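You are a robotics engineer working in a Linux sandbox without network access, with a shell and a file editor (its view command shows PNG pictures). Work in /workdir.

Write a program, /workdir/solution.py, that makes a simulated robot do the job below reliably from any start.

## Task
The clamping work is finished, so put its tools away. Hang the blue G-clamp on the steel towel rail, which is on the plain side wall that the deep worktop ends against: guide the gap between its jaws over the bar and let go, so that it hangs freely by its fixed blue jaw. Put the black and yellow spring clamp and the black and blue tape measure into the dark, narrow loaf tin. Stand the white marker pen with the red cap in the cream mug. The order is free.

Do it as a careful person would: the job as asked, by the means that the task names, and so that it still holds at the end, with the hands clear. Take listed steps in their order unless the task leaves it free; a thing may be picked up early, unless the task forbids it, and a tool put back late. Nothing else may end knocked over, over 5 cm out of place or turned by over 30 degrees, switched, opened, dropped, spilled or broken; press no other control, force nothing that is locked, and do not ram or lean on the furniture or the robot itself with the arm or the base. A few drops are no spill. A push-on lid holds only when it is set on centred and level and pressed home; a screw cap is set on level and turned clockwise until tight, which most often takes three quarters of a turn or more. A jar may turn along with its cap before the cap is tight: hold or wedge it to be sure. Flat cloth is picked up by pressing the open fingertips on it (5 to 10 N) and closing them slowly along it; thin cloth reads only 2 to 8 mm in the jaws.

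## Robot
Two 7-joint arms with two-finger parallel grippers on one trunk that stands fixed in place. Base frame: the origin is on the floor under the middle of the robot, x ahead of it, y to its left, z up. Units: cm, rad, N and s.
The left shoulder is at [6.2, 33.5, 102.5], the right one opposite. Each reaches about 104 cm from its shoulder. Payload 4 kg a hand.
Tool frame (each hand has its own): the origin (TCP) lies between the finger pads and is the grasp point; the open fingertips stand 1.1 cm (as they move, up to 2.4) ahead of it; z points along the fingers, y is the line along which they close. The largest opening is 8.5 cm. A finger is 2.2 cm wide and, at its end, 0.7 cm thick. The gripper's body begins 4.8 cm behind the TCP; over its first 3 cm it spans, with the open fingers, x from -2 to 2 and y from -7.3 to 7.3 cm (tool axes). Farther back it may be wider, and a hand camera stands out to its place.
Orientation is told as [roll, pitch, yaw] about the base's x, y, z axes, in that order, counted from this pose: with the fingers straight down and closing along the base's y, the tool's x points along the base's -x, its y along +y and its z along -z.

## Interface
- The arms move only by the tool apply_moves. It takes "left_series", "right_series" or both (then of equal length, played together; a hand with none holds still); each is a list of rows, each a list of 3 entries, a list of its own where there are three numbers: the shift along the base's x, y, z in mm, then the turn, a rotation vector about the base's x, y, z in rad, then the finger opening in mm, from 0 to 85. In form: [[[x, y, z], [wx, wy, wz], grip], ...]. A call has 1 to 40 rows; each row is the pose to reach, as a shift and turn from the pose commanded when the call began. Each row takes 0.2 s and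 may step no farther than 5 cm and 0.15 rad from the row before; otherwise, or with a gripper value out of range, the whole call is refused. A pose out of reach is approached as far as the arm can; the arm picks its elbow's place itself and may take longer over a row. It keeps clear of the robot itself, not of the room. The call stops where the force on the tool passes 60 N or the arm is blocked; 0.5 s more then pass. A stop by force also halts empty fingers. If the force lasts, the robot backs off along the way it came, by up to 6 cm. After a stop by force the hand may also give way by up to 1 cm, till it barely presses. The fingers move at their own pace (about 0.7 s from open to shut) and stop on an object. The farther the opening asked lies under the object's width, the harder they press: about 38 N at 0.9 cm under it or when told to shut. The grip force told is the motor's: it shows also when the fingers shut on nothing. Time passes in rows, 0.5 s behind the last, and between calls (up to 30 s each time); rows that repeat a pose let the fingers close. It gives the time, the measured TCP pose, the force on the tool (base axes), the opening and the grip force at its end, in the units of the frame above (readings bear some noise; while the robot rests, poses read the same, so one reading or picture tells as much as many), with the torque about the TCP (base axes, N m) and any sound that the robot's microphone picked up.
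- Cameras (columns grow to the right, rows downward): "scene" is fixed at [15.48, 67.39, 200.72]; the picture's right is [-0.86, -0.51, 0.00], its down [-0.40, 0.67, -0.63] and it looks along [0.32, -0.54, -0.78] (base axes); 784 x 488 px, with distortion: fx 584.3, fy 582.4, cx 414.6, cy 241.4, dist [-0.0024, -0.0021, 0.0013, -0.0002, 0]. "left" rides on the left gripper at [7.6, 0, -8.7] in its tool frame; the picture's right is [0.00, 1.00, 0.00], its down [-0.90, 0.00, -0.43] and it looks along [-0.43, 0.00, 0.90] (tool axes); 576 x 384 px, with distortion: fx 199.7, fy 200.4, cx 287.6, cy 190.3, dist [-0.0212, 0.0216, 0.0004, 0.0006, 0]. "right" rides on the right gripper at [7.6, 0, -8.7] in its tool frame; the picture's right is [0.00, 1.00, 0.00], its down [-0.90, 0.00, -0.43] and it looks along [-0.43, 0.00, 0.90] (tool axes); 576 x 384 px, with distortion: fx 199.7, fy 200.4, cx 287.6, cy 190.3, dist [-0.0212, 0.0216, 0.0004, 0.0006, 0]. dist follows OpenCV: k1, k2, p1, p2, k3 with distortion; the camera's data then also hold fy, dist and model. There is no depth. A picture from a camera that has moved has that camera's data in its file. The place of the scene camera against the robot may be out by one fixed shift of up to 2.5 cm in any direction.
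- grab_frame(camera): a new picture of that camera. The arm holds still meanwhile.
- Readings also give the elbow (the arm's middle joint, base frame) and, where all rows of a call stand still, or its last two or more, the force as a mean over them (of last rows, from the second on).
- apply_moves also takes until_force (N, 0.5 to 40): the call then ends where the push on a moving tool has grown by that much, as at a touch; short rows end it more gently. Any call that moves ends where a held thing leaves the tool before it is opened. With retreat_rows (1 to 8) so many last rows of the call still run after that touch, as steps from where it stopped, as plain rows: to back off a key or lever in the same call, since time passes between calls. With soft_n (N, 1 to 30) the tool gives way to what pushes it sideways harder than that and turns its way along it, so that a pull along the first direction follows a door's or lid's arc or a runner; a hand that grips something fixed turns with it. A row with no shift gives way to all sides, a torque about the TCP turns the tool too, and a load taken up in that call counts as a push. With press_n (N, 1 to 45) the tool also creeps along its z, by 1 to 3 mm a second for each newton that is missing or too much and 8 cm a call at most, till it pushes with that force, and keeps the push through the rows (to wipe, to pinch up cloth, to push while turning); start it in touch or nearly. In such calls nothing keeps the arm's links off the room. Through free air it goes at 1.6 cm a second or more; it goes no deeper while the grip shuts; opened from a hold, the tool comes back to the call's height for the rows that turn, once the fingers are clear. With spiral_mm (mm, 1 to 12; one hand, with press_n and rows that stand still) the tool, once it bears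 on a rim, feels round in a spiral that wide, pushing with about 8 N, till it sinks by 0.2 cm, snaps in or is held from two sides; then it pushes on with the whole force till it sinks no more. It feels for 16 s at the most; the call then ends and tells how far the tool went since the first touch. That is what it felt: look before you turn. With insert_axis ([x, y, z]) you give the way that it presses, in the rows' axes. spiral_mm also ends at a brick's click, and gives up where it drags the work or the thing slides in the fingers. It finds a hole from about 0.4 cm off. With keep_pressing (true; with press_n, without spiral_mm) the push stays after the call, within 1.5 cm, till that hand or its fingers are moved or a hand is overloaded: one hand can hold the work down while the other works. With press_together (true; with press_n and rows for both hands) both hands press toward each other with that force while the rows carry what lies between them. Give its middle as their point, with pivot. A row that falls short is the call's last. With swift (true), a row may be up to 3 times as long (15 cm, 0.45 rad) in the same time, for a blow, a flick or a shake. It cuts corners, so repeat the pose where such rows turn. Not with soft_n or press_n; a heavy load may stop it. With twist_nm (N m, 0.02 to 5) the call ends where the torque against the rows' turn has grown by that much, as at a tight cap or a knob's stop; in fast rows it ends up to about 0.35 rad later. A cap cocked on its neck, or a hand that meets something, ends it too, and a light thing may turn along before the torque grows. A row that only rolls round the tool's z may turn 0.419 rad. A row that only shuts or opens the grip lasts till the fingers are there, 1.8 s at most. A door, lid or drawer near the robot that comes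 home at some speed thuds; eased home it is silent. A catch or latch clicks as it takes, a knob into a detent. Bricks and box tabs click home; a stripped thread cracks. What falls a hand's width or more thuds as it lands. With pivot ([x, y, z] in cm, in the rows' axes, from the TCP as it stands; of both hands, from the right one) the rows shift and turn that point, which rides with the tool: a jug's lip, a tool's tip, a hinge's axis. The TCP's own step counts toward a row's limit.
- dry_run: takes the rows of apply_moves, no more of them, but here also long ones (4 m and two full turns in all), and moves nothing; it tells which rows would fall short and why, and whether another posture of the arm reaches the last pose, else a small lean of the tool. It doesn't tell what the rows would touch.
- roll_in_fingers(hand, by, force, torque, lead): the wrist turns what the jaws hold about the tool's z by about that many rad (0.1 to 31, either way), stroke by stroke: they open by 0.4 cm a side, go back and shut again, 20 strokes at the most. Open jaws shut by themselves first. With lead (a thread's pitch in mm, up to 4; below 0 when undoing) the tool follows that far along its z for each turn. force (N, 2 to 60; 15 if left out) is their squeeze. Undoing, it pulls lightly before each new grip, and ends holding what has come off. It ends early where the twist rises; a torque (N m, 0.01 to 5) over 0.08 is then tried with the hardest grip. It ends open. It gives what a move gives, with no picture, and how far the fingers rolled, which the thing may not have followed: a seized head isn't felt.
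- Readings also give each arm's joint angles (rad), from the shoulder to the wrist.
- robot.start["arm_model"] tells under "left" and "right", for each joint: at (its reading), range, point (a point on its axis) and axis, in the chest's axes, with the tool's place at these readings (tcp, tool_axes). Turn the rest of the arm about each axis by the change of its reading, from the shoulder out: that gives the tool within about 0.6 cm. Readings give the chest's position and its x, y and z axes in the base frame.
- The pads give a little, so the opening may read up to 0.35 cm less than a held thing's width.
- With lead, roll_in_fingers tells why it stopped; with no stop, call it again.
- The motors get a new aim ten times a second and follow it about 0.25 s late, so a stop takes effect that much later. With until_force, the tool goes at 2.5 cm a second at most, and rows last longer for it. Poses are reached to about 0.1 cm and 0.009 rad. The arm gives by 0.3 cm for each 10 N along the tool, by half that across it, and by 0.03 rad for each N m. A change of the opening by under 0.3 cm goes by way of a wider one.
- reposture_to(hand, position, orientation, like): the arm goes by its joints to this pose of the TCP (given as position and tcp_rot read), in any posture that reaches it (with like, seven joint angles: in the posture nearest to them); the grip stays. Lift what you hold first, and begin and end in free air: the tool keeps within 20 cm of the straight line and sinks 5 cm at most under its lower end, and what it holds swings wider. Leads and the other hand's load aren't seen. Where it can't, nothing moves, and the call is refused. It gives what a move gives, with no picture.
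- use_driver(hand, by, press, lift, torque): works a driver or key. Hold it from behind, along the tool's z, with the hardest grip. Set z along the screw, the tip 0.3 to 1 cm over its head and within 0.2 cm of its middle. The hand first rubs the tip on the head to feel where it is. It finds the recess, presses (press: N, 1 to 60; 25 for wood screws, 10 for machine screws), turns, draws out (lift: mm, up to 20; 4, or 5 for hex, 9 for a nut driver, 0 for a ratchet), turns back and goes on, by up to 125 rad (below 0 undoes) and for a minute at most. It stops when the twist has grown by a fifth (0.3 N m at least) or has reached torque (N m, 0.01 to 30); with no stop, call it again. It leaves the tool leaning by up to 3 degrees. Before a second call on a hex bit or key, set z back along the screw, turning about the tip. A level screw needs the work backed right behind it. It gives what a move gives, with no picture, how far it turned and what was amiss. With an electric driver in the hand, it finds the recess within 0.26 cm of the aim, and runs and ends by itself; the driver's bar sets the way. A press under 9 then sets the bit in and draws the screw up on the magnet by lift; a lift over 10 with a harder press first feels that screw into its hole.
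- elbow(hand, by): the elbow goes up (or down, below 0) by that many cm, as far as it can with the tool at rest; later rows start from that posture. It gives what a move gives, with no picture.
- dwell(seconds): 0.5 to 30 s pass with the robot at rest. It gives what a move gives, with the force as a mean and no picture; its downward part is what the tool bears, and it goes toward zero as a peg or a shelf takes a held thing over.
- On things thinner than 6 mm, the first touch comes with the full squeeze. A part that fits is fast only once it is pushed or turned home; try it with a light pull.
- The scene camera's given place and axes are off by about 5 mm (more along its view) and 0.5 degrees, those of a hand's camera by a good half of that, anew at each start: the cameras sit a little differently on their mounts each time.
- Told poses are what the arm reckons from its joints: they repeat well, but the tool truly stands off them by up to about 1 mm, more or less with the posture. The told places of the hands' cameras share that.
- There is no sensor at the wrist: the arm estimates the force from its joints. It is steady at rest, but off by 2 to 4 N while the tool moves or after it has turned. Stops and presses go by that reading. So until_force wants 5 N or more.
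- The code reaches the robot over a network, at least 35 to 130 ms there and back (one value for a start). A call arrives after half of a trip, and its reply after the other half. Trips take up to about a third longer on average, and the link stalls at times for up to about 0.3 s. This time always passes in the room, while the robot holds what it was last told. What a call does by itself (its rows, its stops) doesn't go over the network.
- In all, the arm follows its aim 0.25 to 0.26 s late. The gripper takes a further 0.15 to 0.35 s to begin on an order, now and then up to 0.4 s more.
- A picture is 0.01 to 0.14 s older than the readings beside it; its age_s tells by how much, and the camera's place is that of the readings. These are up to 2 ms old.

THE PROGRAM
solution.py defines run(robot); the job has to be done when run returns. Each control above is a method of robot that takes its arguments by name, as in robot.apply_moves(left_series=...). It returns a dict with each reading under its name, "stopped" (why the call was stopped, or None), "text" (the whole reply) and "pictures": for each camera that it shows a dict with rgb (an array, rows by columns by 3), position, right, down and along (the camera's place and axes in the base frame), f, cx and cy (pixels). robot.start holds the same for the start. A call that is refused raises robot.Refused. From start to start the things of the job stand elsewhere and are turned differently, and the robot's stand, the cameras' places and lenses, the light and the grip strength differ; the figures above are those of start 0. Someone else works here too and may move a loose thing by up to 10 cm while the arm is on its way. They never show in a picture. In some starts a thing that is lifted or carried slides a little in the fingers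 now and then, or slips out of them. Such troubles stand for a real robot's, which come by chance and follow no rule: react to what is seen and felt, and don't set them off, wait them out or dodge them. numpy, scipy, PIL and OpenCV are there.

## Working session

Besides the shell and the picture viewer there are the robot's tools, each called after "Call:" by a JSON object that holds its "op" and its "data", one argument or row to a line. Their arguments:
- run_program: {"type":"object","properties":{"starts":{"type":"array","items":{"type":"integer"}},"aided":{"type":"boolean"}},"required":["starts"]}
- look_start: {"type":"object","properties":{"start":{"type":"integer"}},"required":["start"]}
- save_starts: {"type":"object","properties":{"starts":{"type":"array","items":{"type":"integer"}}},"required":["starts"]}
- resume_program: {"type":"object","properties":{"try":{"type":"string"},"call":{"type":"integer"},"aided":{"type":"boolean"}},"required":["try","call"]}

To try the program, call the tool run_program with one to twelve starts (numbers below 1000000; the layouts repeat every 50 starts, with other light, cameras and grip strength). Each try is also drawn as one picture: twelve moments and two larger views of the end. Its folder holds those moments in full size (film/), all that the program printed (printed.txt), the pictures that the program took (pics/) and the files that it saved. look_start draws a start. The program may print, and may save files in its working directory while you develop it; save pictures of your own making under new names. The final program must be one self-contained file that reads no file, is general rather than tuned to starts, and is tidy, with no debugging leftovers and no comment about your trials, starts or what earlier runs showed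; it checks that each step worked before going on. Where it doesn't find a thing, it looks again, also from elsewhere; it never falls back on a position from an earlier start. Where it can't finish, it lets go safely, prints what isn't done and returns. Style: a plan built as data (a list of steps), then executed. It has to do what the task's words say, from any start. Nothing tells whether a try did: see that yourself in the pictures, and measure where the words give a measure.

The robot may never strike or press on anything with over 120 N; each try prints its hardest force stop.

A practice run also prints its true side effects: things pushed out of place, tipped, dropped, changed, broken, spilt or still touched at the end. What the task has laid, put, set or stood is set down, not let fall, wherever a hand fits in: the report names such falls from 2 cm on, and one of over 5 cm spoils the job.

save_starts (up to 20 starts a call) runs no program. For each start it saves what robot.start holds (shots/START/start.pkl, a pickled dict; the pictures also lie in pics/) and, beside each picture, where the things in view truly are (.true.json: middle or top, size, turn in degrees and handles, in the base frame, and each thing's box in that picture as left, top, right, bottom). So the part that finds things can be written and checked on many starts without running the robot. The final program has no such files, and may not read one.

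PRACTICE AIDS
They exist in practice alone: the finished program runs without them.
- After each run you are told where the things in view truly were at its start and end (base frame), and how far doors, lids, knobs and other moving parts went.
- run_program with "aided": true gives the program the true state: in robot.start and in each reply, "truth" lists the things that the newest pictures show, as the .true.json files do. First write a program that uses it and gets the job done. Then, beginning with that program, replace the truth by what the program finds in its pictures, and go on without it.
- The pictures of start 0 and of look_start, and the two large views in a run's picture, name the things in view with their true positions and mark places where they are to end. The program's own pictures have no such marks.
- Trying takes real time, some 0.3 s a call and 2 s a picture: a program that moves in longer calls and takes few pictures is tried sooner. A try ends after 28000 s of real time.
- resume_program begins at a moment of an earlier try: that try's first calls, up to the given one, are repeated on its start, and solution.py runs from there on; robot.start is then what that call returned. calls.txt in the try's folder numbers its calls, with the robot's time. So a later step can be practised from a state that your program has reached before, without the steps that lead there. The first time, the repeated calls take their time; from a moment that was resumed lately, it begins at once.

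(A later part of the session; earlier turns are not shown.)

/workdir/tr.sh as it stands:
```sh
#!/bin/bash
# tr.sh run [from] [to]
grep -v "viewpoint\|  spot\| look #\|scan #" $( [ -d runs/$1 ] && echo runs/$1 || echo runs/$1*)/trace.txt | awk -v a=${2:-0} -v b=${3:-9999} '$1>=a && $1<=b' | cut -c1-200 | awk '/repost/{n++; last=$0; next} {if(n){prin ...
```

```bash
cd /workdir && cat src/a_geometry.py src/b_robot.py
```

```text
"""Puts the clamping tools away: G-clamp on the towel rail, spring clamp and
tape measure in the loaf tin, marker pen in the mug.

Lengths are in cm, angles in rad. A pose is a 4 x 4 matrix in the base frame.
"""
from dataclasses import dataclass, field
from itertools import islice

import cv2
import numpy as np
from scipy.optimize import minimize
from scipy.sparse.csgraph import dijkstra
from scipy.spatial.distance import cdist
from scipy.spatial.transform import Rotation

HANDS = ("left", "right")
WORKTOP = 90.0
X, Y, Z = np.eye(3)
FINGERS_DOWN = np.diag([-1.0, 1.0, -1.0, 1.0])


class Setback(Exception):
    """A step did not work out; the message says what was seen or felt."""


class Refusal(Setback):
    """The robot would not make a move."""


class DeadEnd(Setback):
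    """Trying the same again at once would not help."""


def other(hand):
    return HANDS[1 - HANDS.index(hand)]


# ---------------------------------------------------------------- geometry

def unit(v):
    v = np.asarray(v, float)
    return v / (np.linalg.norm(v, axis=-1, keepdims=True) + 1e-12)


def wrap(angle):
    return (angle + np.pi) % (2 * np.pi) - np.pi


def ramp(value, low, high):
    return np.clip((value - low) / (high - low), 0, 1)


def shift(*offset):
    """Translation by (x, y, z), or by each vector of an array."""
    offset = np.asarray(offset[0] if len(offset) == 1 else offset, float)
    pose = np.tile(np.eye(4), offset.shape[:-1] + (1, 1))
    pose[..., :3, 3] = offset
    return pose


def turn(axis, angle):
    """Rotation about a unit axis by an angle, or by each angle of an array."""
    cross = np.zeros((4, 4))
    cross[:3, :3] = np.cross(np.eye(3), axis)
    angle = np.asarray(angle, float)[..., None, None]
    return np.eye(4) + np.sin(angle) * cross + (1 - np.cos(angle)) * (cross @ cross)


def spin(vectors):
    """Rotation by each rotation vector of an array."""
    pose = shift(np.zeros_like(vectors))
    pose[:, :3, :3] = Rotation.from_rotvec(vectors).as_matrix()
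    return pose


def about(points, vectors):
    """Rotation about each point of an array by its rotation vector."""
    return shift(points) @ spin(vectors) @ shift(-points)


def flat(x, y, yaw, z=WORKTOP):
    return shift(x, y, z) @ turn(Z, yaw)


def facing(place, direction, side=X):
    """Pose at a place whose z points along a direction and whose x is nearest to side."""
    forward = unit(direction)
    across = unit(np.cross(forward, side))
    pose = shift(place)
    pose[..., :3, :3] = np.stack([np.cross(across, forward), across, forward], axis=-1)
    return pose


def inverse(pose):
    result = np.zeros_like(pose)
    result[..., :3, :3] = np.swapaxes(pose[..., :3, :3], -1, -2)
    result[..., :3, 3:] = -result[..., :3, :3] @ pose[..., :3, 3:]
    result[..., 3, 3] = 1
    return result


def carry(pose, points):
    """Points given in a pose's frame, as seen from outside it."""
    return points @ np.swapaxes(pose[..., :3, :3], -1, -2) + pose[..., None, :3, 3]


def yaw_of(pose):
    return np.arctan2(pose[1, 0], pose[0, 0])


def twist(start, end):
    """Shift and rotation vector that lead from one pose to another."""
    rotation = end[..., :3, :3] @ np.swapaxes(start[..., :3, :3], -1, -2)
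    vector = Rotation.from_matrix(rotation.reshape(-1, 3, 3)).as_rotvec()
    return end[..., :3, 3] - start[..., :3, 3], vector.reshape(rotation.shape[:-1])


def apart(a, b):
    """Distance and angle between two poses."""
    offset, vector = twist(a, b)
    return np.linalg.norm(offset, axis=-1), np.linalg.norm(vector, axis=-1)


def between(start, end, step, angle_step):
    """Evenly spaced poses after start, up to and including end."""
    offset, vector = twist(start, end)
    count = int(max(1, np.ceil(np.linalg.norm(offset) / step), np.ceil(np.linalg.norm(vector) / angle_step)))
    share = np.arange(1, count + 1)[:, None] / count
    return shift(share * offset) @ about(start[:3, 3], share * vector) @ start


def combinations(*choices):
    """One array per list of choices, together covering every combination."""
    return [grid.ravel() for grid in np.meshgrid(*choices, indexing="ij")]


def beads(points, radius, spacing):
    """Balls (x, y, z, radius) strung along a polyline."""
    points = np.asarray(points, float)
    run = np.r_[0, np.cumsum(np.linalg.norm(np.diff(points, axis=0), axis=1))]
    places = np.linspace(0, run[-1], int(np.ceil(run[-1] / spacing)) + 1)
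    columns = [np.interp(places, run, column) for column in points.T]
    return np.stack(columns + [np.full(len(places), radius)], axis=1)


@dataclass
class Box:
    """A solid box, or a cylinder along its x if it is round."""
    pose: np.ndarray
    half: tuple
    round: bool = False

    def distance(self, points):
        x, y, z = np.moveaxis(abs((points - self.pose[:3, 3]) @ self.pose[:3, :3]), -1, 0)
        if self.round:
            y, z = np.sqrt(y * y + z * z), -99.0
        x, y, z = x - self.half[0], y - self.half[1], z - self.half[2]
        outside = np.sqrt(np.maximum(x, 0) ** 2 + np.maximum(y, 0) ** 2 + np.maximum(z, 0) ** 2)
        return outside + np.minimum(np.maximum(np.maximum(x, y), z), 0)

    def at(self, pose):
        return Box(pose @ self.pose, self.half, self.round)


@dataclass
class Cluster:
    """A solid made of balls (x, y, z, radius)."""
    balls: np.ndarray

    def distance(self, points):
        return (cdist(points.reshape(-1, 3), self.balls[:, :3]) - self.balls[:, 3]).min(axis=1).reshape(points.shape[:-1])


def carry_balls(pose, balls):
    return np.c_[carry(pose, balls[:, :3]), balls[:, 3]]


def gap(centres, radii, solids, care=6.0):
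    """Least distance of each set of balls from the solids, as far as it is under care."""
    sets = centres.reshape((-1,) + centres.shape[-2:])
    middles = sets.mean(axis=1)
    spans = (np.linalg.norm(sets - middles[:, None], axis=-1) + radii).max(axis=1)
    least = np.full(len(sets), care)
    for solid in solids:
        near = solid.distance(middles) - spans < least
        if near.any():
            least[near] = np.minimum(least[near], (solid.distance(sets[near]) - radii).min(axis=-1))
    return least.reshape(centres.shape[:-2])


def clearance(poses, balls, solids, care=6.0):
    """Least distance from the solids of balls that ride on each pose."""
    return gap(carry(poses, balls[:, :3]), balls[:, 3], solids, care)


def hidden(eyes, points, balls):
    """For each eye and each of its points, whether a ball lies in the line of sight."""
    lines = points - eyes[:, None]
    lengths, rays = np.linalg.norm(lines, axis=-1), unit(lines)
    blocked = np.zeros(lengths.shape, bool)
    for *centre, radius in balls:
        offsets = (centre - eyes)[:, None]
        along, distance = (rays * offsets).sum(axis=-1), np.linalg.norm(offsets, axis=-1)
        blocked |= (distance > radius + 2) & (along > 0) & (along < lengths) & (distance ** 2 - along ** 2 < radius ** 2)
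    return blocked


# ------------------------------------------------------- the robot's shape

CAMERA_IN_TOOL = np.array([[0, -0.903, -0.43, 7.6], [1, 0, 0, 0], [0, -0.43, 0.903, -8.7], [0, 0, 0, 1]])
HAND_BODY = np.array([
    [0, 1.2, -6.6, 1.9], [0, -1.2, -6.6, 1.9], [0, 1.9, -8.6, 2.3], [0, -1.9, -8.6, 2.3],
    [0, 0, -12.3, 4.3], [0, 0, -16, 4.0], [0, 0, -20, 4.0], [0, 0, -24.5, 4.4],
    [8.1, 0, -10, 2.5], [-4.3, 0, -10.3, 2.8],
    [6, -3.3, -15.3, 2.4], [6, 0, -15.3, 2.4], [6, 3.3, -15.3, 2.4]])
TRUNK = [Box(shift(4.5, 0, 71), (13, 47, 3)), Box(shift(-4, 0, 112), (3, 3, 40)), Box(shift(-3, 0, 155), (7, 13, 9))]
WIDE_OPEN = 8.5


def fingertip(opening):
    """How far the fingertips stand ahead of the TCP; the linkage swings them forward as it shuts."""
    return np.sqrt(5.75 ** 2 - (opening / 2 - 0.57) ** 2) - 3.3


def finger_joints(opening):
    """Places (y, z) of one finger's tip, knuckle and crank."""
    tip, inner = fingertip(opening), opening / 2
    swing = np.arctan2(tip + 3.3, inner - 0.57) - 0.99
    return np.array([[inner, tip], [inner + 2.5, tip - 5.1], [3.06 + 3.17 * np.cos(swing), 3.17 * np.sin(swing) - 8.35]])


def finger_balls(opening, spacing=1.3):
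    """Balls along the edges of both fingers and their linkages."""
    tip, knuckle, crank = finger_joints(opening)
    outlines = [(1.1, 0.0, [tip - [0, 3.7], tip]),
                (1.1, 0.0, [tip + [0.7, 0], tip + [0.7, -0.3]]),
                (0.6, 0.55, [tip + [0.8, -1.2], tip + [0.8, -4.0]]),
                (1.1, 0.65, [tip + [1.3, -4.5], knuckle]),
                (1.3, 0.7, [knuckle, crank])]
    return np.vstack([beads([[sx * half, sy * y, z] for y, z in line], radius, spacing)
                      for half, radius, line in outlines for sx in (-1, 1) for sy in (-1, 1)])


def hand_balls(opening):
    """A few generous balls around the whole hand."""
    tip, knuckle, crank = finger_joints(opening)
    line = [tip + [0.4, -0.8], tip + [0.8, -3.8], knuckle - [0.5, 0], crank]
    return np.vstack([beads([[0, side * y, z] for y, z in line], 1.4, 1.9) for side in (-1, 1)] + [HAND_BODY])


def hand_outline(opening):
    """Balls that fill what the hand can hide from a camera."""
    palm = [beads([[1.3, -2.6, z], [1.3, 2.6, z]], 1.1, 0.7) for z in (-5.5, -6.5)]
    return np.vstack([finger_balls(opening, 0.6) * [0.55, 1, 1, 0.55] + [0, 0, 0, 0.55], HAND_BODY] + palm)


class Arm:
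    """Kinematics of one arm; every method works on whole arrays of postures or poses."""

    SWIVELS = np.radians(np.arange(-90, 91, 15))
    LINKS = [(1, 3, 0.2, 6.0), (1, 3, 0.4, 5.5), (1, 3, 0.6, 5.5), (1, 3, 0.8, 6.0), (1, 3, 1.0, 7.0),
             (3, 5, 0.25, 6.0), (3, 5, 0.5, 5.0), (3, 5, 0.75, 5.0), (3, 5, 1.0, 6.0)]
    RADII = np.array([link[3] for link in LINKS])

    def __init__(self, model, chest):
        self.points = np.array(model["point"] + [model["tcp"]], float)
        self.axes = unit(model["axis"])
        self.low, self.high = np.array(model["range"]).T
        tool = np.array(model["tool_axes"]).T
        for i, angle in enumerate(model["at"]):
            back = turn(self.axes[i], -angle)[:3, :3]
            self.points[i + 1:] = (self.points[i + 1:] - self.points[i]) @ back.T + self.points[i]
            self.axes[i + 1:] = self.axes[i + 1:] @ back.T
            tool = back @ tool
        self.points += chest
        self.tool = Rotation.from_matrix(tool).as_matrix()
        self.shoulder = np.r_[self.points[0, :2], self.points[1, 2]]
        self.upper, self.fore, self.hand = np.diff(self.points[[1, 3, 5, 7], 2])
        self.sense = np.sign(self.axes.sum(axis=1))

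    def chain(self, q):
        """Joint places, joint axes and tool pose."""
        rotation = np.broadcast_to(np.eye(3), q.shape[:-1] + (3, 3))
        places, axes = [np.broadcast_to(self.points[0], q.shape[:-1] + (3,))], []
        for i in range(7):
            axes.append(rotation @ self.axes[i])
            rotation = rotation @ turn(self.axes[i], q[..., i])[..., :3, :3]
            places.append(places[-1] + rotation @ (self.points[i + 1] - self.points[i]))
        pose = shift(places[-1])
        pose[..., :3, :3] = rotation @ self.tool
        return np.stack(places, axis=-2), np.stack(axes, axis=-2), pose

    def links(self, places):
        """Centres of the balls that cover the arm from shoulder to wrist."""
        return np.stack([(1 - share) * places[..., a, :] + share * places[..., b, :]
                         for a, b, share, _ in self.LINKS], axis=-2)

    def balls(self, q):
        """Balls that fill the arm from its mount to its wrist."""
        places = self.chain(q)[0]
        return beads([places[1] - 28 * Z, places[1], places[3], places[5]], 5.6, 5.0)

    def own_gap(self, places, poses, balls):
        """Least distance of balls that ride on the tool from this arm's own upper arm."""
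        offsets = carry(poses, balls[:, :3]) - places[..., 1:2, :]
        direction = unit(places[..., 3:4, :] - places[..., 1:2, :])
        along = (offsets * direction).sum(axis=-1, keepdims=True).clip(0, self.upper)
        return (np.linalg.norm(offsets - along * direction, axis=-1) - balls[:, 3]).min(axis=-1) - 6.0

    def wrists(self, poses):
        return poses[..., :3, 3] - self.hand * poses[..., :3, 2]

    def slack(self, wrists):
        """How far each wrist is from being too far from, or too near to, the shoulder."""
        span = np.linalg.norm(wrists - self.shoulder, axis=-1)
        return np.minimum(self.upper + self.fore - span, span - 25.0)

    def eased(self, poses):
        """The poses, leant outward just enough to be within easy reach."""
        axes = unit(np.cross(poses[:, :3, 3] - self.shoulder, Z))
        poses = poses.copy()
        for _ in range(5):
            lean = spin(0.06 * axes * (self.slack(self.wrists(poses)) < 2.5)[:, None])
            poses[:, :3, :3] = lean[:, :3, :3] @ poses[:, :3, :3]
        return poses

    def margin(self, q):
        """Least angle left to a joint's end."""
        return np.minimum(q - self.low, self.high - q).min(axis=-1)

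    def postures(self, poses):
        """Approximate postures for each pose: every elbow swivel, shoulder flip and wrist flip."""
        poses = poses[:, None]
        line = self.wrists(poses) - self.shoulder
        span = np.linalg.norm(line, axis=-1, keepdims=True)
        line = line / span
        rise = np.arccos(np.clip((self.upper ** 2 + span ** 2 - self.fore ** 2) / (2 * self.upper * span), -1, 1))
        bend = np.arccos(np.clip((span ** 2 - self.upper ** 2 - self.fore ** 2) / (2 * self.upper * self.fore), -1, 1))
        side = unit(np.cross(line, Z))
        out = np.cos(self.SWIVELS)[:, None] * np.cross(side, line) + np.sin(self.SWIVELS)[:, None] * side
        upper, hinge = np.cos(rise) * line + np.sin(rise) * out, np.cross(out, line)
        shoulder = np.stack([np.cross(hinge, upper), hinge, upper], axis=-1)
        forearm = shoulder @ turn(Y, bend[..., 0])[..., :3, :3]
        wrist = np.swapaxes(forearm, -1, -2) @ poses[..., :3, :3] @ self.tool.T
        bend = np.broadcast_to(bend, upper.shape[:-1] + (1,))
        branches = [np.concatenate([self._euler(shoulder, a), bend, self._euler(wrist, b)], axis=-1)
                    for a in (1, -1) for b in (1, -1)]
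        return wrap(np.concatenate(branches, axis=1) * self.sense)

    @staticmethod
    def _euler(m, sign):
        return np.stack([np.arctan2(sign * m[..., 1, 2], sign * m[..., 0, 2]),
                         sign * np.arccos(np.clip(m[..., 2, 2], -1, 1)),
                         np.arctan2(sign * m[..., 2, 1], -sign * m[..., 2, 0])], axis=-1)

    def follow(self, q, poses, rounds=4):
        """The postures nearest to q that reach the poses, and whether they do."""
        for _ in range(rounds):
            places, axes, pose = self.chain(q)
            offset, vector = twist(pose, poses)
            jacobian = np.concatenate([np.cross(axes, places[..., 7:, :] - places[..., :7, :]) / 30, axes], axis=-1)
            error = np.concatenate([offset / 30, vector], axis=-1)[..., None]
            normal = np.swapaxes(jacobian, -1, -2) @ jacobian + 1e-3 * np.eye(6)
            q = q + np.clip((jacobian @ np.linalg.solve(normal, error))[..., 0], -0.4, 0.4)
        distance, angle = apart(self.chain(q)[2], poses)
        return q, (distance < 0.25) & (angle < 0.02)
```

```bash
cd /workdir && ./tr.sh 019_start2 0 480 | cut -c1-190
```

```text
 0.0 1 ===== survey the room
 0.0 11 rail #0s True (32.0 -73.1 106.1 y0) [0.75]
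 18.0 11 repost r (30.9 -32.9 130.6 y91) w8.50/0 F [-4. 5. 3.] x2
 18.0 11 ===== True
 18.0 11 ===== locate the towel rail
 21.5 12 repost r (34.7 -51.2 131.9 y61) w8.50/0 F [-8. 4. 5.] x1
 21.5 12 rail #2r True (34.4 -68.4 108.6 y0) [0.77 0.74]
 25.3 12 repost r (44.2 -49.9 114.5 y95) w8.50/0 F [-6. 6. 4.] x1
 25.3 13 rail #3r True (35.1 -67.0 109.9 y0) [0.69 0.71 0.71]
 33.5 13 repost r (29.9 -53.9 123.5 y-63) w8.50/0 F [-5. 3. 3.] x2
 33.5 14 rail #4r True (35.2 -67.2 109.9 y0) [0.71 0.7 0.62]
 33.5 14 ===== True
 33.5 14 ===== locate the things on the worktop
 56.2 18 repost l (73.4 17.1 112.5 y-9) w8.50/0 F [1. 6. 3.] x8
 56.2 21 ===== True
 56.2 21 ===== hang the G-clamp on the towel rail
 56.2 27 PICK G-clamp right c12.4 lean36 w7.7 at[-0.4 1. -0.3] z[-0.59 -0. -0.81] y[-0. 1. 0.]
 73.9 27 repost r (84.4 -27.9 103.9 y64) w8.50/0 F [-6. 3. 4.] x3
 78.7 28 mv r (82.9 -30.5 95.9 y57) w8.50/0 F [ 0. 1. -0.] 
 78.7 28 confirm #10r G-clamp True
 82.5 28 mv r (84.5 -28.0 91.8 y57) w8.50/0 F [ 0. -1. -1.] 
 84.6 28 mv r (84.5 -28.1 91.9 y57) w7.67/21 F [-2. -0. 2.] 
 86.5 28 mv r (84.4 -28.1 94.8 y57) w7.60/20 F [-1. -0. -4.] 
 90.4 28 !!!!! hang the G-clamp on the towel rail: the G-clamp left the fingers
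 94.4 30 mv r (84.5 -28.1 104.5 y65) w8.50/0 F [-1. -3. 2.] 
 97.4 31 repost r (77.7 -22.9 112.2 y42) w8.50/0 F [-1. -0. 3.] x1
 97.4 34 PICK G-clamp right c4.8 lean13 w7.7 at[-0.3 1. 0.2] z[-0.21 -0. 0.98] y[-0. -1. -0.]
 102.4 34 repost r (77.9 -17.8 104.2 y76) w8.50/0 F [-0. -0. 0.] x1
 107.3 35 mv r (77.0 -18.7 97.0 y73) w8.50/0 F [-1. -3. -0.] 
 107.3 36 confirm #14r G-clamp True
 111.0 36 mv r (77.9 -18.0 92.2 y73) w8.50/0 F [-1. 1. -3.] 
 112.8 36 mv r (78.0 -18.0 92.3 y73) w7.63/21 F [ 1. 2. -1.] 
 116.1 36 !!!!! hang the G-clamp on the towel rail: the G-clamp left the fingers
 118.4 36 mv r (77.9 -18.0 104.2 y76) w0.00/17 F [-1. 2. -0.] 
 122.7 38 mv r (77.9 -18.0 104.2 y76) w8.50/0 F [-2. 2. -1.] 
 124.5 38 repost r (79.6 -28.2 110.7 y73) w8.50/0 F [-2. 1. -1.] x1
 124.5 46 PICK G-clamp right c5.8 lean13 w7.7 at[0.3 1. 0.2] z[-0.21 -0. 0.98] y[-0. 1. 0.]
 144.9 46 repost r (78.1 -18.5 104.2 y-104) w8.50/0 F [ 3. 0. -3.] x4
 149.8 48 mv r (77.5 -19.3 97.0 y-107) w8.50/0 F [-2. 1. -3.] 
 149.8 48 confirm #18r G-clamp True
 153.6 48 mv r (78.3 -18.5 92.1 y-107) w8.50/0 F [ 1. -2. 3.] 
 155.6 48 mv r (78.3 -18.5 92.2 y-107) w7.63/21 F [-2. -2. 1.] 
 159.1 48 !!!!! hang the G-clamp on the towel rail: the G-clamp left the fingers
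 160.8 48 mv r (78.3 -18.6 104.2 y-104) w0.00/16 F [-1. -2. 1.] 
 164.8 50 mv r (78.3 -18.6 104.1 y-104) w8.50/0 F [ 0. -1. 1.] 
 170.5 51 repost r (78.9 -14.2 112.5 y-43) w8.50/0 F [-2. -3. 4.] x2
 170.5 59 PICK G-clamp right c5.8 lean35 w2.3 at[-3.6 0.3 -0.4] z[ 0. -0.41 0.91] y[1. 0. 0.]
 179.8 59 repost r (79.8 -14.2 104.8 y-19) w8.50/0 F [-3. -3. 5.] x1
 182.8 60 mv r (79.8 -14.2 104.7 y-19) w4.36/0 F [-5. -3. 5.] 
 186.7 60 mv r (77.5 -13.4 97.1 y-19) w4.36/0 F [-1. 2. -1.] 
 186.7 61 confirm #22r G-clamp True
 190.5 61 mv r (79.8 -14.1 92.8 y-18) w4.36/0 F [-2. -1. 2.] 
 192.1 61 mv r (79.9 -14.2 92.8 y-18) w2.23/21 F [ 1. -2. 0.] 
 196.3 61 mv r (79.5 -14.8 106.0 y-46) w2.23/21 F [ 6. -2. -8.] 
 198.2 61 mv r (79.5 -14.9 115.1 y-46) w2.23/21 F [ 3. -4. -8.] 
 198.2 62 fit_load #23r d1.28 at[-3.6 0.1 -0.3] z[-0.07 -0.35 0.93] y[ 1. -0.03 0.07]
 198.2 62 PLACE towel rail right c1.7 lean83 w2.2 (29.4 -67.6 102.9 y-90)
 204.2 63 repost r (59.1 2.0 161.3 y-56) w2.23/21 F [ 4. -3. -8.] x2
 204.2 63 REFUSED right from [-0.389, 0.264, -1.241, 1.056, 0.304, 0.244, -0.911] to [0.13, -0.05, -0.45, 1.33, 1.07, 0.34, -0.9] other [-0.026, -0.25, -0.012, 1.248, -0.009, 1.85, 1.607]
 217.9 63 repost r (46.3 -62.8 131.2 y18) w2.23/21 F [-1. -3. -1.] x5
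 217.9 63 REFUSED right from [0.937, 0.026, 0.997, 1.984, 1.714, 1.206, -0.801] to [0.71, 0.71, 0.87, 2.08, 0.8, 1.86, -0.69] other [-0.026, -0.25, -0.012, 1.248, -0.009, 1.85, 1.607]
 220.1 63 repost r (33.5 -59.1 123.0 y-13) w2.23/21 F [ 0. -0. -2.] x1
 220.1 63 REFUSED right from [0.812, 0.367, 0.918, 2.03, 1.26, 1.541, -0.747] to [0.71, 0.71, 0.87, 2.08, 0.8, 1.86, -0.69] other [-0.026, -0.25, -0.012, 1.248, -0.009, 1.85, 1.607]
 225.0 63 repost r (31.1 -56.1 101.9 y-57) w1.51/21 F [-1. 1. -3.] x3
 225.0 64 fit_load #24l #25r d7.40 at[-4. 0.1 0.6] z[-0.49 -0.44 0.75] y[ 0.86 -0.1 0.5 ]
 225.0 65 PLACE towel rail right c3.0 lean69 w1.5 (34.4 -68.5 103.1 y21)
 229.6 66 repost r (34.1 -57.2 100.8 y-38) w1.51/21 F [-2. -1. -4.] x1
 229.6 68 fit_load #26l #27r d7.85 at[-3.8 0. 0.5] z[-0.87 -0.13 0.48] y[ 0.49 -0.09 0.86]
 229.6 68 PLACE towel rail None 
 229.6 68 !!!!! hang the G-clamp on the towel rail: the right hand has no way to the towel rail any more
 229.6 69 fit_load #28r d0.00 at[-3.8 0. 0.5] z[-0.87 -0.13 0.48] y[ 0.49 -0.09 0.86]
 229.6 69 PLACE towel rail None 
 229.6 69 HANDOVER at[ 0.4 1. -1.9] z[ 0. 0. -1.] y[-0. 1. 0.]
 266.9 83 repost r (81.2 -23.0 113.6 y-68) w1.51/21 F [ 7. -3. -10.] x7
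 266.9 83 REFUSED right from [-0.258, 0.599, -0.215, 1.435, -1.499, 0.585, -0.295] to [-0.05, 0.72, 0.05, 1.52, -2.17, 1.18, -0.38] other [-0.026, -0.25, -0.012, 1.248, -0.009, 1.85, 1.607]
 278.7 83 repost l (75.7 10.2 121.5 y17) w8.50/0 F [2. 7. 2.] x5
 278.7 85 fit_load #29l #30r d1.51 at[-3.5 -0. 0.4] z[-0.92 -0.11 0.38] y[ 0.4 -0.12 0.91]
 281.6 85 mv l (75.2 9.8 121.6 y24) w8.50/0 F [ 1. -1. 1.] 
 285.4 85 mv l (78.2 2.3 122.6 y23) w8.50/0 F [-1. 1. -1.] 
 288.0 85 mv l (78.2 2.4 122.6 y23) w7.52/21 F [-1. 1. -1.] 
 289.6 85 mv r (80.5 3.6 122.6 y-21) w3.49/0 F [11. -1. -5.] 
 291.4 85 mv r (76.0 -1.1 121.1 y-20) w3.38/0 F [39. 18. -7.] 
 291.4 85 !!!!! hang the G-clamp on the towel rail: the right hand ended 1.4 cm and 0.02 rad off its aim
 291.4 85 ===== False
 291.4 85 ===== set down what is held
 296.9 87 repost r (70.7 -12.5 121.0 y-31) w3.46/0 F [ 5. -10. -7.] x1
 296.9 87 REFUSED right from [0.117, 0.499, 0.133, 1.911, -2.414, 1.203, -0.086] to [0.2, 0.65, -0.0, 1.62, -2.45, 1.03, -0.15] other [0.19, 0.806, -0.099, 1.117, -1.674, 1.121, 0.719]
 296.9 87 REFUSED right from [0.117, 0.499, 0.133, 1.911, -2.414, 1.203, -0.086] to [0.06, 0.52, 0.13, 1.87, -2.36, 1.19, -0.22] other [0.19, 0.806, -0.099, 1.117, -1.674, 1.121, 0.719]
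 298.0 87 mv r (71.4 -13.2 120.6 y-29) w3.71/4 F [-12. 8. -8.] 
 298.0 87 !!!!! set down what is held: the right hand ended 2.0 cm and 0.03 rad off its aim
 302.2 88 !!!!! set down what is held: the G-clamp left the fingers
 302.2 88 ===== True
 302.2 88 ===== put the spring clamp into the loaf tin
 304.0 88 mv l (67.5 -14.8 123.8 y9) w8.24/0 F [-6. 2. 9.] 
 305.8 88 mv r (69.3 -18.2 121.8 y-46) w8.50/0 F [ 18. -8. -16.] 
 305.8 100 PICK spring clamp left c5.1 lean13 w1.5 at[-2.1 -2.7 0.1] z[ 0.2 0.05 -0.98] y[ 0.22 -0.97 0. ]
 319.5 101 repost r (68.9 -17.6 122.3 y-53) w8.50/0 F [ 13. -11. -29.] stopped (right hand): the arm was blocked (hand on the other arm); the commanded pose is n x1
 319.5 101 REFUSED right from [0.077, 0.328, 0.236, 1.871, -2.058, 0.993, 0.089] to [0.07, 0.39, 0.22, 1.95, -2.28, 1.13, -0.1] other [0.236, 0.77, -0.124, 1.114, -1.669, 1.108, 0.689]
 335.5 101 repost l (72.4 2.5 104.8 y-79) w8.50/0 F [-4. -4. -1.] x6
 339.4 102 mv l (72.4 2.5 104.8 y-79) w3.53/0 F [-4. -3. -1.] 
 342.8 102 mv l (72.2 2.7 97.7 y-78) w3.53/0 F [-0. -0. 2.] 
 342.8 103 confirm #32l spring clamp True
 346.5 103 mv l (72.9 1.8 92.9 y-78) w3.53/0 F [ 2. 1. -1.] 
 348.1 103 mv l (72.8 1.8 92.8 y-78) w1.66/21 F [ 2. 1. -1.] 
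 349.8 103 mv l (72.9 1.8 95.8 y-78) w1.66/21 F [ 2. 1. -2.] 
 351.8 103 mv l (72.9 1.7 104.9 y-79) w1.66/21 F [ 2. 2. -4.] 
 351.8 103 fit_load #33l d0.89 at[-2.2 -2.7 0.9] z[ 0.18 0.04 -0.98] y[ 0.22 -0.97 -0. ]
 351.8 104 PLACE loaf tin left c4.1 lean44 w1.7 (91.0 13.1 95.6 y72)
 351.8 104 HANDOVER None
 370.9 106 repost r (67.9 -2.3 112.3 y121) w8.50/0 F [ 2. -3. 2.] x6
 370.9 106 fit_load #34l #35r d1.97 at[-1.3 -2.5 -0.2] z[ 0.27 0.06 -0.96] y[ 0.22 -0.97 -0. ]
 370.9 106 confirm #34l #35r loaf tin True
 370.9 107 PLACE loaf tin left c4.1 lean42 w1.7 (90.4 13.1 94.9 y72)
 373.4 107 mv l (91.0 11.9 110.0 y91) w1.66/22 F [ 2. 2. -3.] 
 375.6 107 mv l (91.0 12.0 106.1 y94) w1.66/21 F [-1. -2. -1.] 
 377.7 107 mv l (91.0 11.9 102.3 y93) w1.66/21 F [ 1. 2. -3.] 
 383.5 107 mv l (91.0 11.9 97.7 y94) w1.66/21 F [-4. -1. 3.] 
 383.5 107 confirm #36l #37r loaf tin True
 385.3 107 mv l (91.0 12.0 97.5 y93) w3.64/0 F [-1. 1. 2.] 
 388.3 107 mv l (87.4 12.7 113.4 y92) w3.64/0 F [-1. 1. 1.] 
 390.1 107 mv l (87.4 12.8 113.3 y92) w8.50/0 F [-1. 1. 2.] 
 395.0 107 repost l (78.8 13.4 111.3 y40) w8.50/0 F [-0. 2. 2.] x2
 395.0 108 at_home #38l spring clamp True (91.8 13.0 91.7 y85) (87.9 14.6 91.7 y48) m0.21 v0.63 o-0.03
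 395.0 108 ===== True
 395.0 108 ===== put the tape measure into the loaf tin
 395.0 114 PICK tape measure left c2.5 lean24 w3.5 at[0.4 0. 0. ] z[ 0.41 0. -0.91] y[ 0. -1. 0.]
 412.2 115 repost l (76.2 17.3 106.6 y47) w8.50/0 F [-2. -0. 3.] x4
 414.7 116 mv l (76.2 17.3 106.6 y47) w5.51/0 F [-1. -0. 2.] 
 418.3 116 mv l (74.6 16.0 99.3 y44) w5.51/0 F [1. 1. 0.] 
 418.3 116 confirm #40l tape measure True
 421.9 116 mv l (76.0 17.6 94.5 y44) w5.51/0 F [-2. -0. -0.] 
 423.5 116 mv l (76.0 17.6 94.7 y44) w3.20/21 F [ 0. -1. 1.] 
 426.0 116 mv l (76.0 17.5 97.7 y44) w3.20/21 F [-1. -1. -4.] 
 428.0 116 mv l (76.0 17.5 106.6 y46) w3.20/21 F [-2. -0. -4.] 
 428.0 116 fit_load #41l d0.27 at[0.4 0. 0.2] z[ 0.42 0. -0.91] y[ 0. -1. 0.]
 428.0 118 PLACE loaf tin left c2.0 lean44 w3.2 (89.0 16.8 95.5 y0)
 441.2 119 repost r (82.1 -10.4 108.5 y3) w8.50/0 F [ 4. -2. -4.] x5
 441.2 120 fit_load #42l #43r d0.70 at[ 0.8 -0. -0.4] z[ 0.43 0. -0.9 ] y[ 0. -1. 0.]
 441.2 120 confirm #42l #43r loaf tin True
 441.2 121 PLACE loaf tin left c1.1 lean44 w3.2 (89.0 16.8 95.5 y0)
 444.2 121 mv l (88.8 16.5 108.4 y-6) w3.20/22 F [-2. 1. -3.] 
 446.4 121 mv l (88.8 16.6 104.4 y-7) w3.20/21 F [ 1. -2. -3.] 
 448.4 121 mv l (88.8 16.6 100.9 y-7) w3.20/21 F [-1. -0. -3.] 
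 453.2 121 mv l (88.8 16.6 98.8 y-7) w3.20/22 F [-0. 1. 1.] 
 453.2 121 !!!!! put the tape measure into the loaf tin: the left hand met something 3.1 cm before its aim
 455.4 121 mv l (88.8 16.4 108.4 y-7) w3.20/21 F [ 0. 1. -2.] 
 465.7 124 repost r (30.9 -32.9 130.6 y91) w8.50/0 F [ 1. -2. 1.] x3
 465.7 124 fit_load #45l d0.45 at[ 0.5 -0. -0.1] z[ 0.42 0. -0.91] y[ 0. -1. 0.]
 465.7 125 PLACE loaf tin left c1.7 lean44 w3.2 (88.8 16.3 95.5 y0)
 467.9 125 mv l (88.3 16.1 108.5 y-7) w3.20/22 F [ 0. -0. -4.] 
 473.9 126 repost r (84.1 -11.4 107.9 y17) w8.50/0 F [ 0. -4. -2.] x3
 473.9 126 fit_load #46l #47r d0.94 at[ 0.9 -0. -0.4] z[ 0.49 0. -0.87] y[-0. -1. 0.]
 473.9 126 confirm #46l #47r loaf tin True
 473.9 127 PLACE loaf tin left c1.4 lean49 w3.2 (88.8 16.3 95.5 y0)
 476.8 127 mv l (88.6 16.1 108.3 y-9) w3.20/21 F [-0. -1. -2.] 
 479.0 127 mv l (88.7 16.1 104.3 y-9) w3.20/22 F [ 0. 0. -3.] 
```

```bash
cd /workdir && grep -h "PICK G-" -A22 runs/018_*/trace.txt runs/019_*/trace.txt | grep -c . ; for r in runs/018_* runs/019_*; do echo "== $r"; awk '/PICK G-/{p=$0} /w[0-9.]+\/[1-9][0-9]/{ if(p){print p; print $0; getline; print; getline; print; p=""} }' $r/trace.txt | cut -c1-150 | sed 's/  */ /g'; done
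```

```text
716
== runs/018_start0
 114.2 86 PICK G-clamp right c8.6 lean36 w7.7 at[-0.4 1. -0.3] z[-0.59 -0. -0.81] y[-0. 1. 0.]
 135.8 87 apply_ r (84.8 -2.1 92.0 y13) w7.59/37 F [ 0. -2. 1.] 
 138.3 87 apply_ r (84.8 -2.1 94.9 y13) w7.59/37 F [ 2. 0. -5.] 
 140.3 87 apply_ r (84.8 -2.1 103.8 y12) w7.59/37 F [ 1. -1. -4.] 
== runs/018_start1
 58.5 28 PICK G-clamp left c17.7 lean30 w2.3 at[-3.6 -0.2 0.4] z[-0. 0.59 -0.81] y[1. 0. 0.]
 86.1 29 apply_ l (85.5 15.2 92.7 y7) w2.23/22 F [ 0. -1. -1.] 
 87.8 29 apply_ l (85.5 15.3 95.8 y6) w2.20/22 F [-1. 0. -7.] 
 89.8 29 apply_ l (85.5 15.3 104.6 y8) w2.20/23 F [ 0. 1. -7.] 
== runs/018_start13
 60.7 32 PICK G-clamp right c16.8 lean36 w2.2 at[3. 3.7 0.8] z[-0.59 -0. -0.81] y[-0. 1. 0.]
 89.6 34 apply_ r (85.2 -1.5 92.7 y32) w2.20/27 F [ 2. 0. -0.] 
 91.4 34 apply_ r (85.0 -1.4 95.7 y33) w2.20/27 F [ 0. -0. -4.] 
 93.4 34 apply_ r (85.2 -1.5 104.6 y33) w2.20/27 F [ 0. 0. -5.] 
== runs/018_start14
 68.7 33 PICK G-clamp right c7.8 lean0 w7.7 at[ 0.4 1. -0.9] z[ 0. 0. -1.] y[ 0. -1. 0.]
 95.7 34 apply_ r (62.3 -22.0 91.5 y157) w7.65/37 F [-0. 1. -1.] 
 97.6 34 apply_ r (62.2 -22.0 94.5 y157) w7.60/37 F [-1. -2. -6.] 
 99.6 34 apply_ r (62.2 -22.0 103.6 y157) w7.60/37 F [-1. -1. -7.] 
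== runs/018_start16
 86.6 82 PICK G-clamp right c7.4 lean0 w7.7 at[ 0.4 1. -0.9] z[ 0. 0. -1.] y[ 0. -1. 0.]
 115.5 83 apply_ r (63.9 -5.7 91.5 y144) w7.60/33 F [ 0. -2. 1.] 
 117.2 83 apply_ r (64.0 -5.7 94.5 y144) w7.60/33 F [ 0. -2. -6.] 
 119.1 83 apply_ r (64.1 -5.6 103.6 y144) w7.60/33 F [ 0. -0. -5.] 
== runs/018_start23
 56.0 30 PICK G-clamp right c11.5 lean0 w7.7 at[ 0.4 1. -0.9] z[ 0. 0. -1.] y[-0. 1. 0.]
 85.6 32 apply_ r (63.5 -31.4 91.6 y31) w7.60/26 F [-0. 1. 0.] 
 87.5 32 apply_ r (63.5 -31.5 94.6 y31) w6.92/2 F [-0. 2. 0.] 
 89.9 32 !!!!! hang the G-clamp on the towel rail: the G-clamp left the fingers
 98.1 41 PICK G-clamp right c12.0 lean0 w7.7 at[ 0.4 1. -0.9] z[ 0. 0. -1.] y[ 0. -1. 0.]
 128.2 42 apply_ r (63.2 -31.2 91.5 y-153) w7.60/26 F [ 1. -2. 1.] 
 130.0 42 apply_ r (63.2 -31.3 94.5 y-152) w7.60/26 F [ 0. -0. -4.] 
 132.0 42 apply_ r (63.3 -31.3 103.5 y-153) w7.60/26 F [-0. -0. -6.] 
== runs/018_start5
 52.2 25 PICK G-clamp left c8.0 lean24 w7.7 at[ 0.6 1. -0.5] z[ 0.41 0. -0.91] y[ 0. -1. 0.]
 82.0 27 apply_ l (80.0 9.3 91.8 y-24) w7.59/22 F [ 0. 1. -2.] 
 83.8 27 apply_ l (80.0 9.3 94.8 y-24) w7.59/22 F [ 1. 1. -5.] 
 85.6 27 apply_ l (80.1 9.3 103.8 y-24) w7.59/22 F [-1. 2. -5.] 
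== runs/018_start7
 118.2 78 PICK G-clamp left c4.5 lean0 w7.7 at[ 0.4 1. -0.9] z[ 0. 0. -1.] y[ 0. -1. 0.]
 139.7 79 apply_ l (61.6 26.7 91.5 y-121) w7.60/24 F [-2. -0. -1.] 
 141.4 79 apply_ l (61.5 26.5 94.5 y-121) w7.60/24 F [-1. -1. -5.] 
 143.4 79 apply_ l (61.6 26.7 103.5 y-121) w7.60/24 F [-0. 0. -6.] 
== runs/019_start12
 52.5 26 PICK G-clamp right c6.0 lean13 w7.7 at[-0.3 1. -0.2] z[-0.21 -0. -0.98] y[-0. 1. 0.]
 84.8 27 apply_ r (70.9 -35.3 92.2 y-69) w7.63/38 F [ 2. -1. -0.] 
 86.6 27 apply_ r (70.9 -35.2 95.1 y-70) w7.63/38 F [ 1. -1. -6.] 
 88.5 27 apply_ r (70.9 -35.4 104.2 y-69) w7.63/37 F [ 1. -1. -6.] 
== runs/019_start15
 105.2 82 PICK G-clamp left c3.6 lean0 w7.7 at[ 0.4 1. -0.9] z[ 0. 0. -1.] y[-0. 1. 0.]
 129.0 83 apply_ l (66.1 31.9 91.5 y-7) w7.60/41 F [ 0. -1. 1.] 
 130.8 83 apply_ l (66.1 31.9 94.3 y-7) w7.60/41 F [-1. 1. -6.] 
 132.7 83 apply_ l (66.1 31.9 103.5 y-7) w7.60/40 F [-1. 0. -6.] 
== runs/019_start17
 52.4 28 PICK G-clamp right c5.7 lean44 w2.3 at[-3.6 0.5 0.5] z[ 0. -0.59 -0.81] y[-1. -0. 0.]
 80.6 30 apply_ r (87.3 -6.2 92.5 y24) w2.21/28 F [0. 2. 0.] 
 84.0 30 !!!!! hang the G-clamp on the towel rail: the G-clamp left the fingers
 87.1 30 apply_ r (87.0 -5.5 115.0 y61) w0.00/23 F [-1. 0. 0.] 
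 92.9 38 PICK G-clamp right c6.2 lean44 w2.3 at[-3.6 0.5 0.5] z[ 0. -0.59 -0.81] y[1. 0. 0.]
 121.3 39 apply_ r (86.9 -6.8 92.6 y-154) w2.32/28 F [-0. -3. -1.] 
 125.5 39 apply_ r (86.6 -6.2 106.1 y-118) w2.23/28 F [-2. -0. -6.] 
 127.5 39 apply_ r (86.6 -6.1 115.0 y-118) w2.23/28 F [-3. -1. -5.] 
== runs/019_start2
 56.2 27 PICK G-clamp right c12.4 lean36 w7.7 at[-0.4 1. -0.3] z[-0.59 -0. -0.81] y[-0. 1. 0.]
 84.6 28 apply_ r (84.5 -28.1 91.9 y57) w7.67/21 F [-2. -0. 2.] 
 86.5 28 apply_ r (84.4 -28.1 94.8 y57) w7.60/20 F [-1. -0. -4.] 
 90.4 28 !!!!! hang the G-clamp on the towel rail: the G-clamp left the fingers
 97.4 34 PICK G-clamp right c4.8 lean13 w7.7 at[-0.3 1. 0.2] z[-0.21 -0. 0.98] y[-0. -1. -0.]
 112.8 36 apply_ r (78.0 -18.0 92.3 y73) w7.63/21 F [ 1. 2. -1.] 
 116.1 36 !!!!! hang the G-clamp on the towel rail: the G-clamp left the fingers
 118.4 36 apply_ r (77.9 -18.0 104.2 y76) w0.00/17 F [-1. 2. -0.] 
 124.5 46 PICK G-clamp right c5.8 lean13 w7.7 at[0.3 1. 0.2] z[-0.21 -0. 0.98] y[-0. 1. 0.]
 155.6 48 apply_ r (78.3 -18.5 92.2 y-107) w7.63/21 F [-2. -2. 1.] 
 159.1 48 !!!!! hang the G-clamp on the towel rail: the G-clamp left the fingers
 160.8 48 apply_ r (78.3 -18.6 104.2 y-104) w0.00/16 F [-1. -2. 1.] 
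 170.5 59 PICK G-clamp right c5.8 lean35 w2.3 at[-3.6 0.3 -0.4] z[ 0. -0.41 0.91] y[1. 0. 0.]
 192.1 61 apply_ r (79.9 -14.2 92.8 y-18) w2.23/21 F [ 1. -2. 0.] 
 196.3 61 apply_ r (79.5 -14.8 106.0 y-46) w2.23/21 F [ 6. -2. -8.] 
 198.2 61 apply_ r (79.5 -14.9 115.1 y-46) w2.23/21 F [ 3. -4. -8.] 
== runs/019_start28
 100.7 77 PICK G-clamp left c3.8 lean0 w7.7 at[ 0.4 1. -0.9] z[ 0. 0. -1.] y[-0. 1. 0.]
 123.0 79 apply_ l (64.3 32.4 91.5 y-115) w7.60/30 F [ 1. 3. -1.] 
 124.8 79 apply_ l (64.3 32.3 94.5 y-115) w7.60/30 F [ 0. -0. -7.] 
 126.7 79 apply_ l (64.3 32.5 103.5 y-115) w7.60/30 F [ 2. 0. -8.] 
== runs/019_start29
 72.1 41 PICK G-clamp left c7.5 lean12 w7.7 at[ 0.2 1. -0.7] z[-0.21 -0. -0.98] y[-0. 1. 0.]
 104.1 42 apply_ l (53.9 -16.6 91.7 y-100) w7.65/26 F [ 3. -2. 4.] 
 105.9 42 apply_ l (53.8 -16.7 94.5 y-101) w7.65/25 F [ 2. -1. -6.] 
 107.8 42 apply_ l (53.8 -16.7 103.8 y-101) w7.55/23 F [ 2. -0. -4.] 
 473.0 146 PICK G-clamp left c7.8 lean12 w7.7 at[ 0.2 1. -0.7] z[-0.21 -0. -0.98] y[ 0. -1. -0.]
 508.3 148 apply_ l (54.0 -17.3 91.8 y90) w7.60/25 F [-0. 1. 0.] 
 510.1 148 apply_ l (53.9 -17.3 94.6 y89) w7.60/26 F [-1. 0. -7.] 
 512.3 148 apply_ l (54.0 -17.3 103.8 y89) w7.60/25 F [-1. -0. -5.] 
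== runs/019_start3
 91.6 86 PICK G-clamp right c7.6 lean0 w7.7 at[ 0.4 1. -0.9] z[ 0. 0. -1.] y[ 0. -1. 0.]
 126.0 88 apply_ r (65.1 -14.7 91.6 y80) w7.68/24 F [ 1. -0. 5.] 
 127.8 88 apply_ r (65.0 -14.7 94.3 y80) w7.68/25 F [ 1. 0. -3.] 
 129.8 88 apply_ r (65.1 -14.7 103.5 y80) w7.68/24 F [ 1. -2. -3.] 
== runs/019_start31
 65.3 30 PICK G-clamp right c8.0 lean36 w7.7 at[-0.1 1. 0.2] z[-0.59 -0. -0.81] y[ 0. -1. -0.]
 102.5 32 apply_ r (83.7 1.2 92.4 y166) w7.65/39 F [ 0. -2. 1.] 
 104.2 32 apply_ r (83.7 1.2 95.3 y167) w7.65/40 F [ 1. -3. -5.] 
 106.2 32 apply_ r (83.8 1.2 104.2 y163) w7.65/39 F [-1. -1. -6.] 
== runs/019_start4
 56.6 30 PICK G-clamp right c7.0 lean35 w2.3 at[-3.6 0.3 0.4] z[ 0. -0.41 -0.91] y[1. 0. 0.]
 90.4 32 apply_ r (59.6 -34.0 92.7 y158) w2.38/43 F [ 0. -1. 0.] 
 93.8 32 !!!!! hang the G-clamp on the towel rail: the G-clamp left the fingers
 96.8 32 apply_ r (60.0 -33.2 114.9 y-174) w0.00/32 F [-4. -0. -3.] 
 126.7 55 PICK G-clamp right c11.6 lean0 w7.7 at[ 0.4 1. -0.9] z[ 0. 0. -1.] y[ 0. -1. 0.]
 148.4 57 apply_ r (67.3 -31.0 91.5 y83) w7.60/42 F [2. 0. 1.] 
 150.2 57 apply_ r (67.4 -31.0 94.5 y83) w7.60/42 F [-0. 1. -5.] 
 151.9 57 apply_ r (67.4 -30.9 103.5 y83) w7.60/42 F [ 0. 0. -7.] 
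== runs/019_start6
 122.5 66 PICK G-clamp left c7.1 lean0 w7.7 at[ 0.4 1. -0.9] z[ 0. 0. -1.] y[ 0. -1. 0.]
 143.7 67 apply_ l (61.4 23.9 91.6 y-40) w7.60/37 F [-0. 0. 4.] 
 145.5 67 apply_ l (61.3 24.0 94.5 y-40) w7.60/37 F [ 0. -0. -5.] 
 147.5 67 apply_ l (61.3 23.9 103.6 y-40) w7.60/37 F [ 1. -0. -5.] 
== runs/019_start8
 72.1 34 PICK G-clamp right c5.9 lean24 w7.7 at[ 0.4 1. -0. ] z[ 0.41 0. -0.91] y[ 0. -1. 0.]
 102.6 35 apply_ r (64.3 23.7 92.3 y66) w7.63/37 F [ 1. -0. -1.] 
 105.1 35 apply_ r (64.4 23.7 95.4 y66) w7.63/39 F [ 1. -2. -8.] 
 106.9 35 apply_ r (64.3 23.6 104.2 y68) w7.63/38 F [ 0. -2. -5.] 
== runs/019_start9
 78.2 35 PICK G-clamp left c6.4 lean44 w2.3 at[-3.6 0.5 0.5] z[ 0. -0.59 -0.81] y[1. 0. 0.]
 112.4 36 apply_ l (72.6 16.7 92.7 y-132) w2.30/44 F [-1. 0. 3.] 
 116.6 36 apply_ l (72.1 17.1 106.0 y-96) w2.30/44 F [-1. -2. -5.] 
 118.6 36 apply_ l (72.2 17.2 115.1 y-96) w2.30/44 F [-1. -1. -7.] 
```

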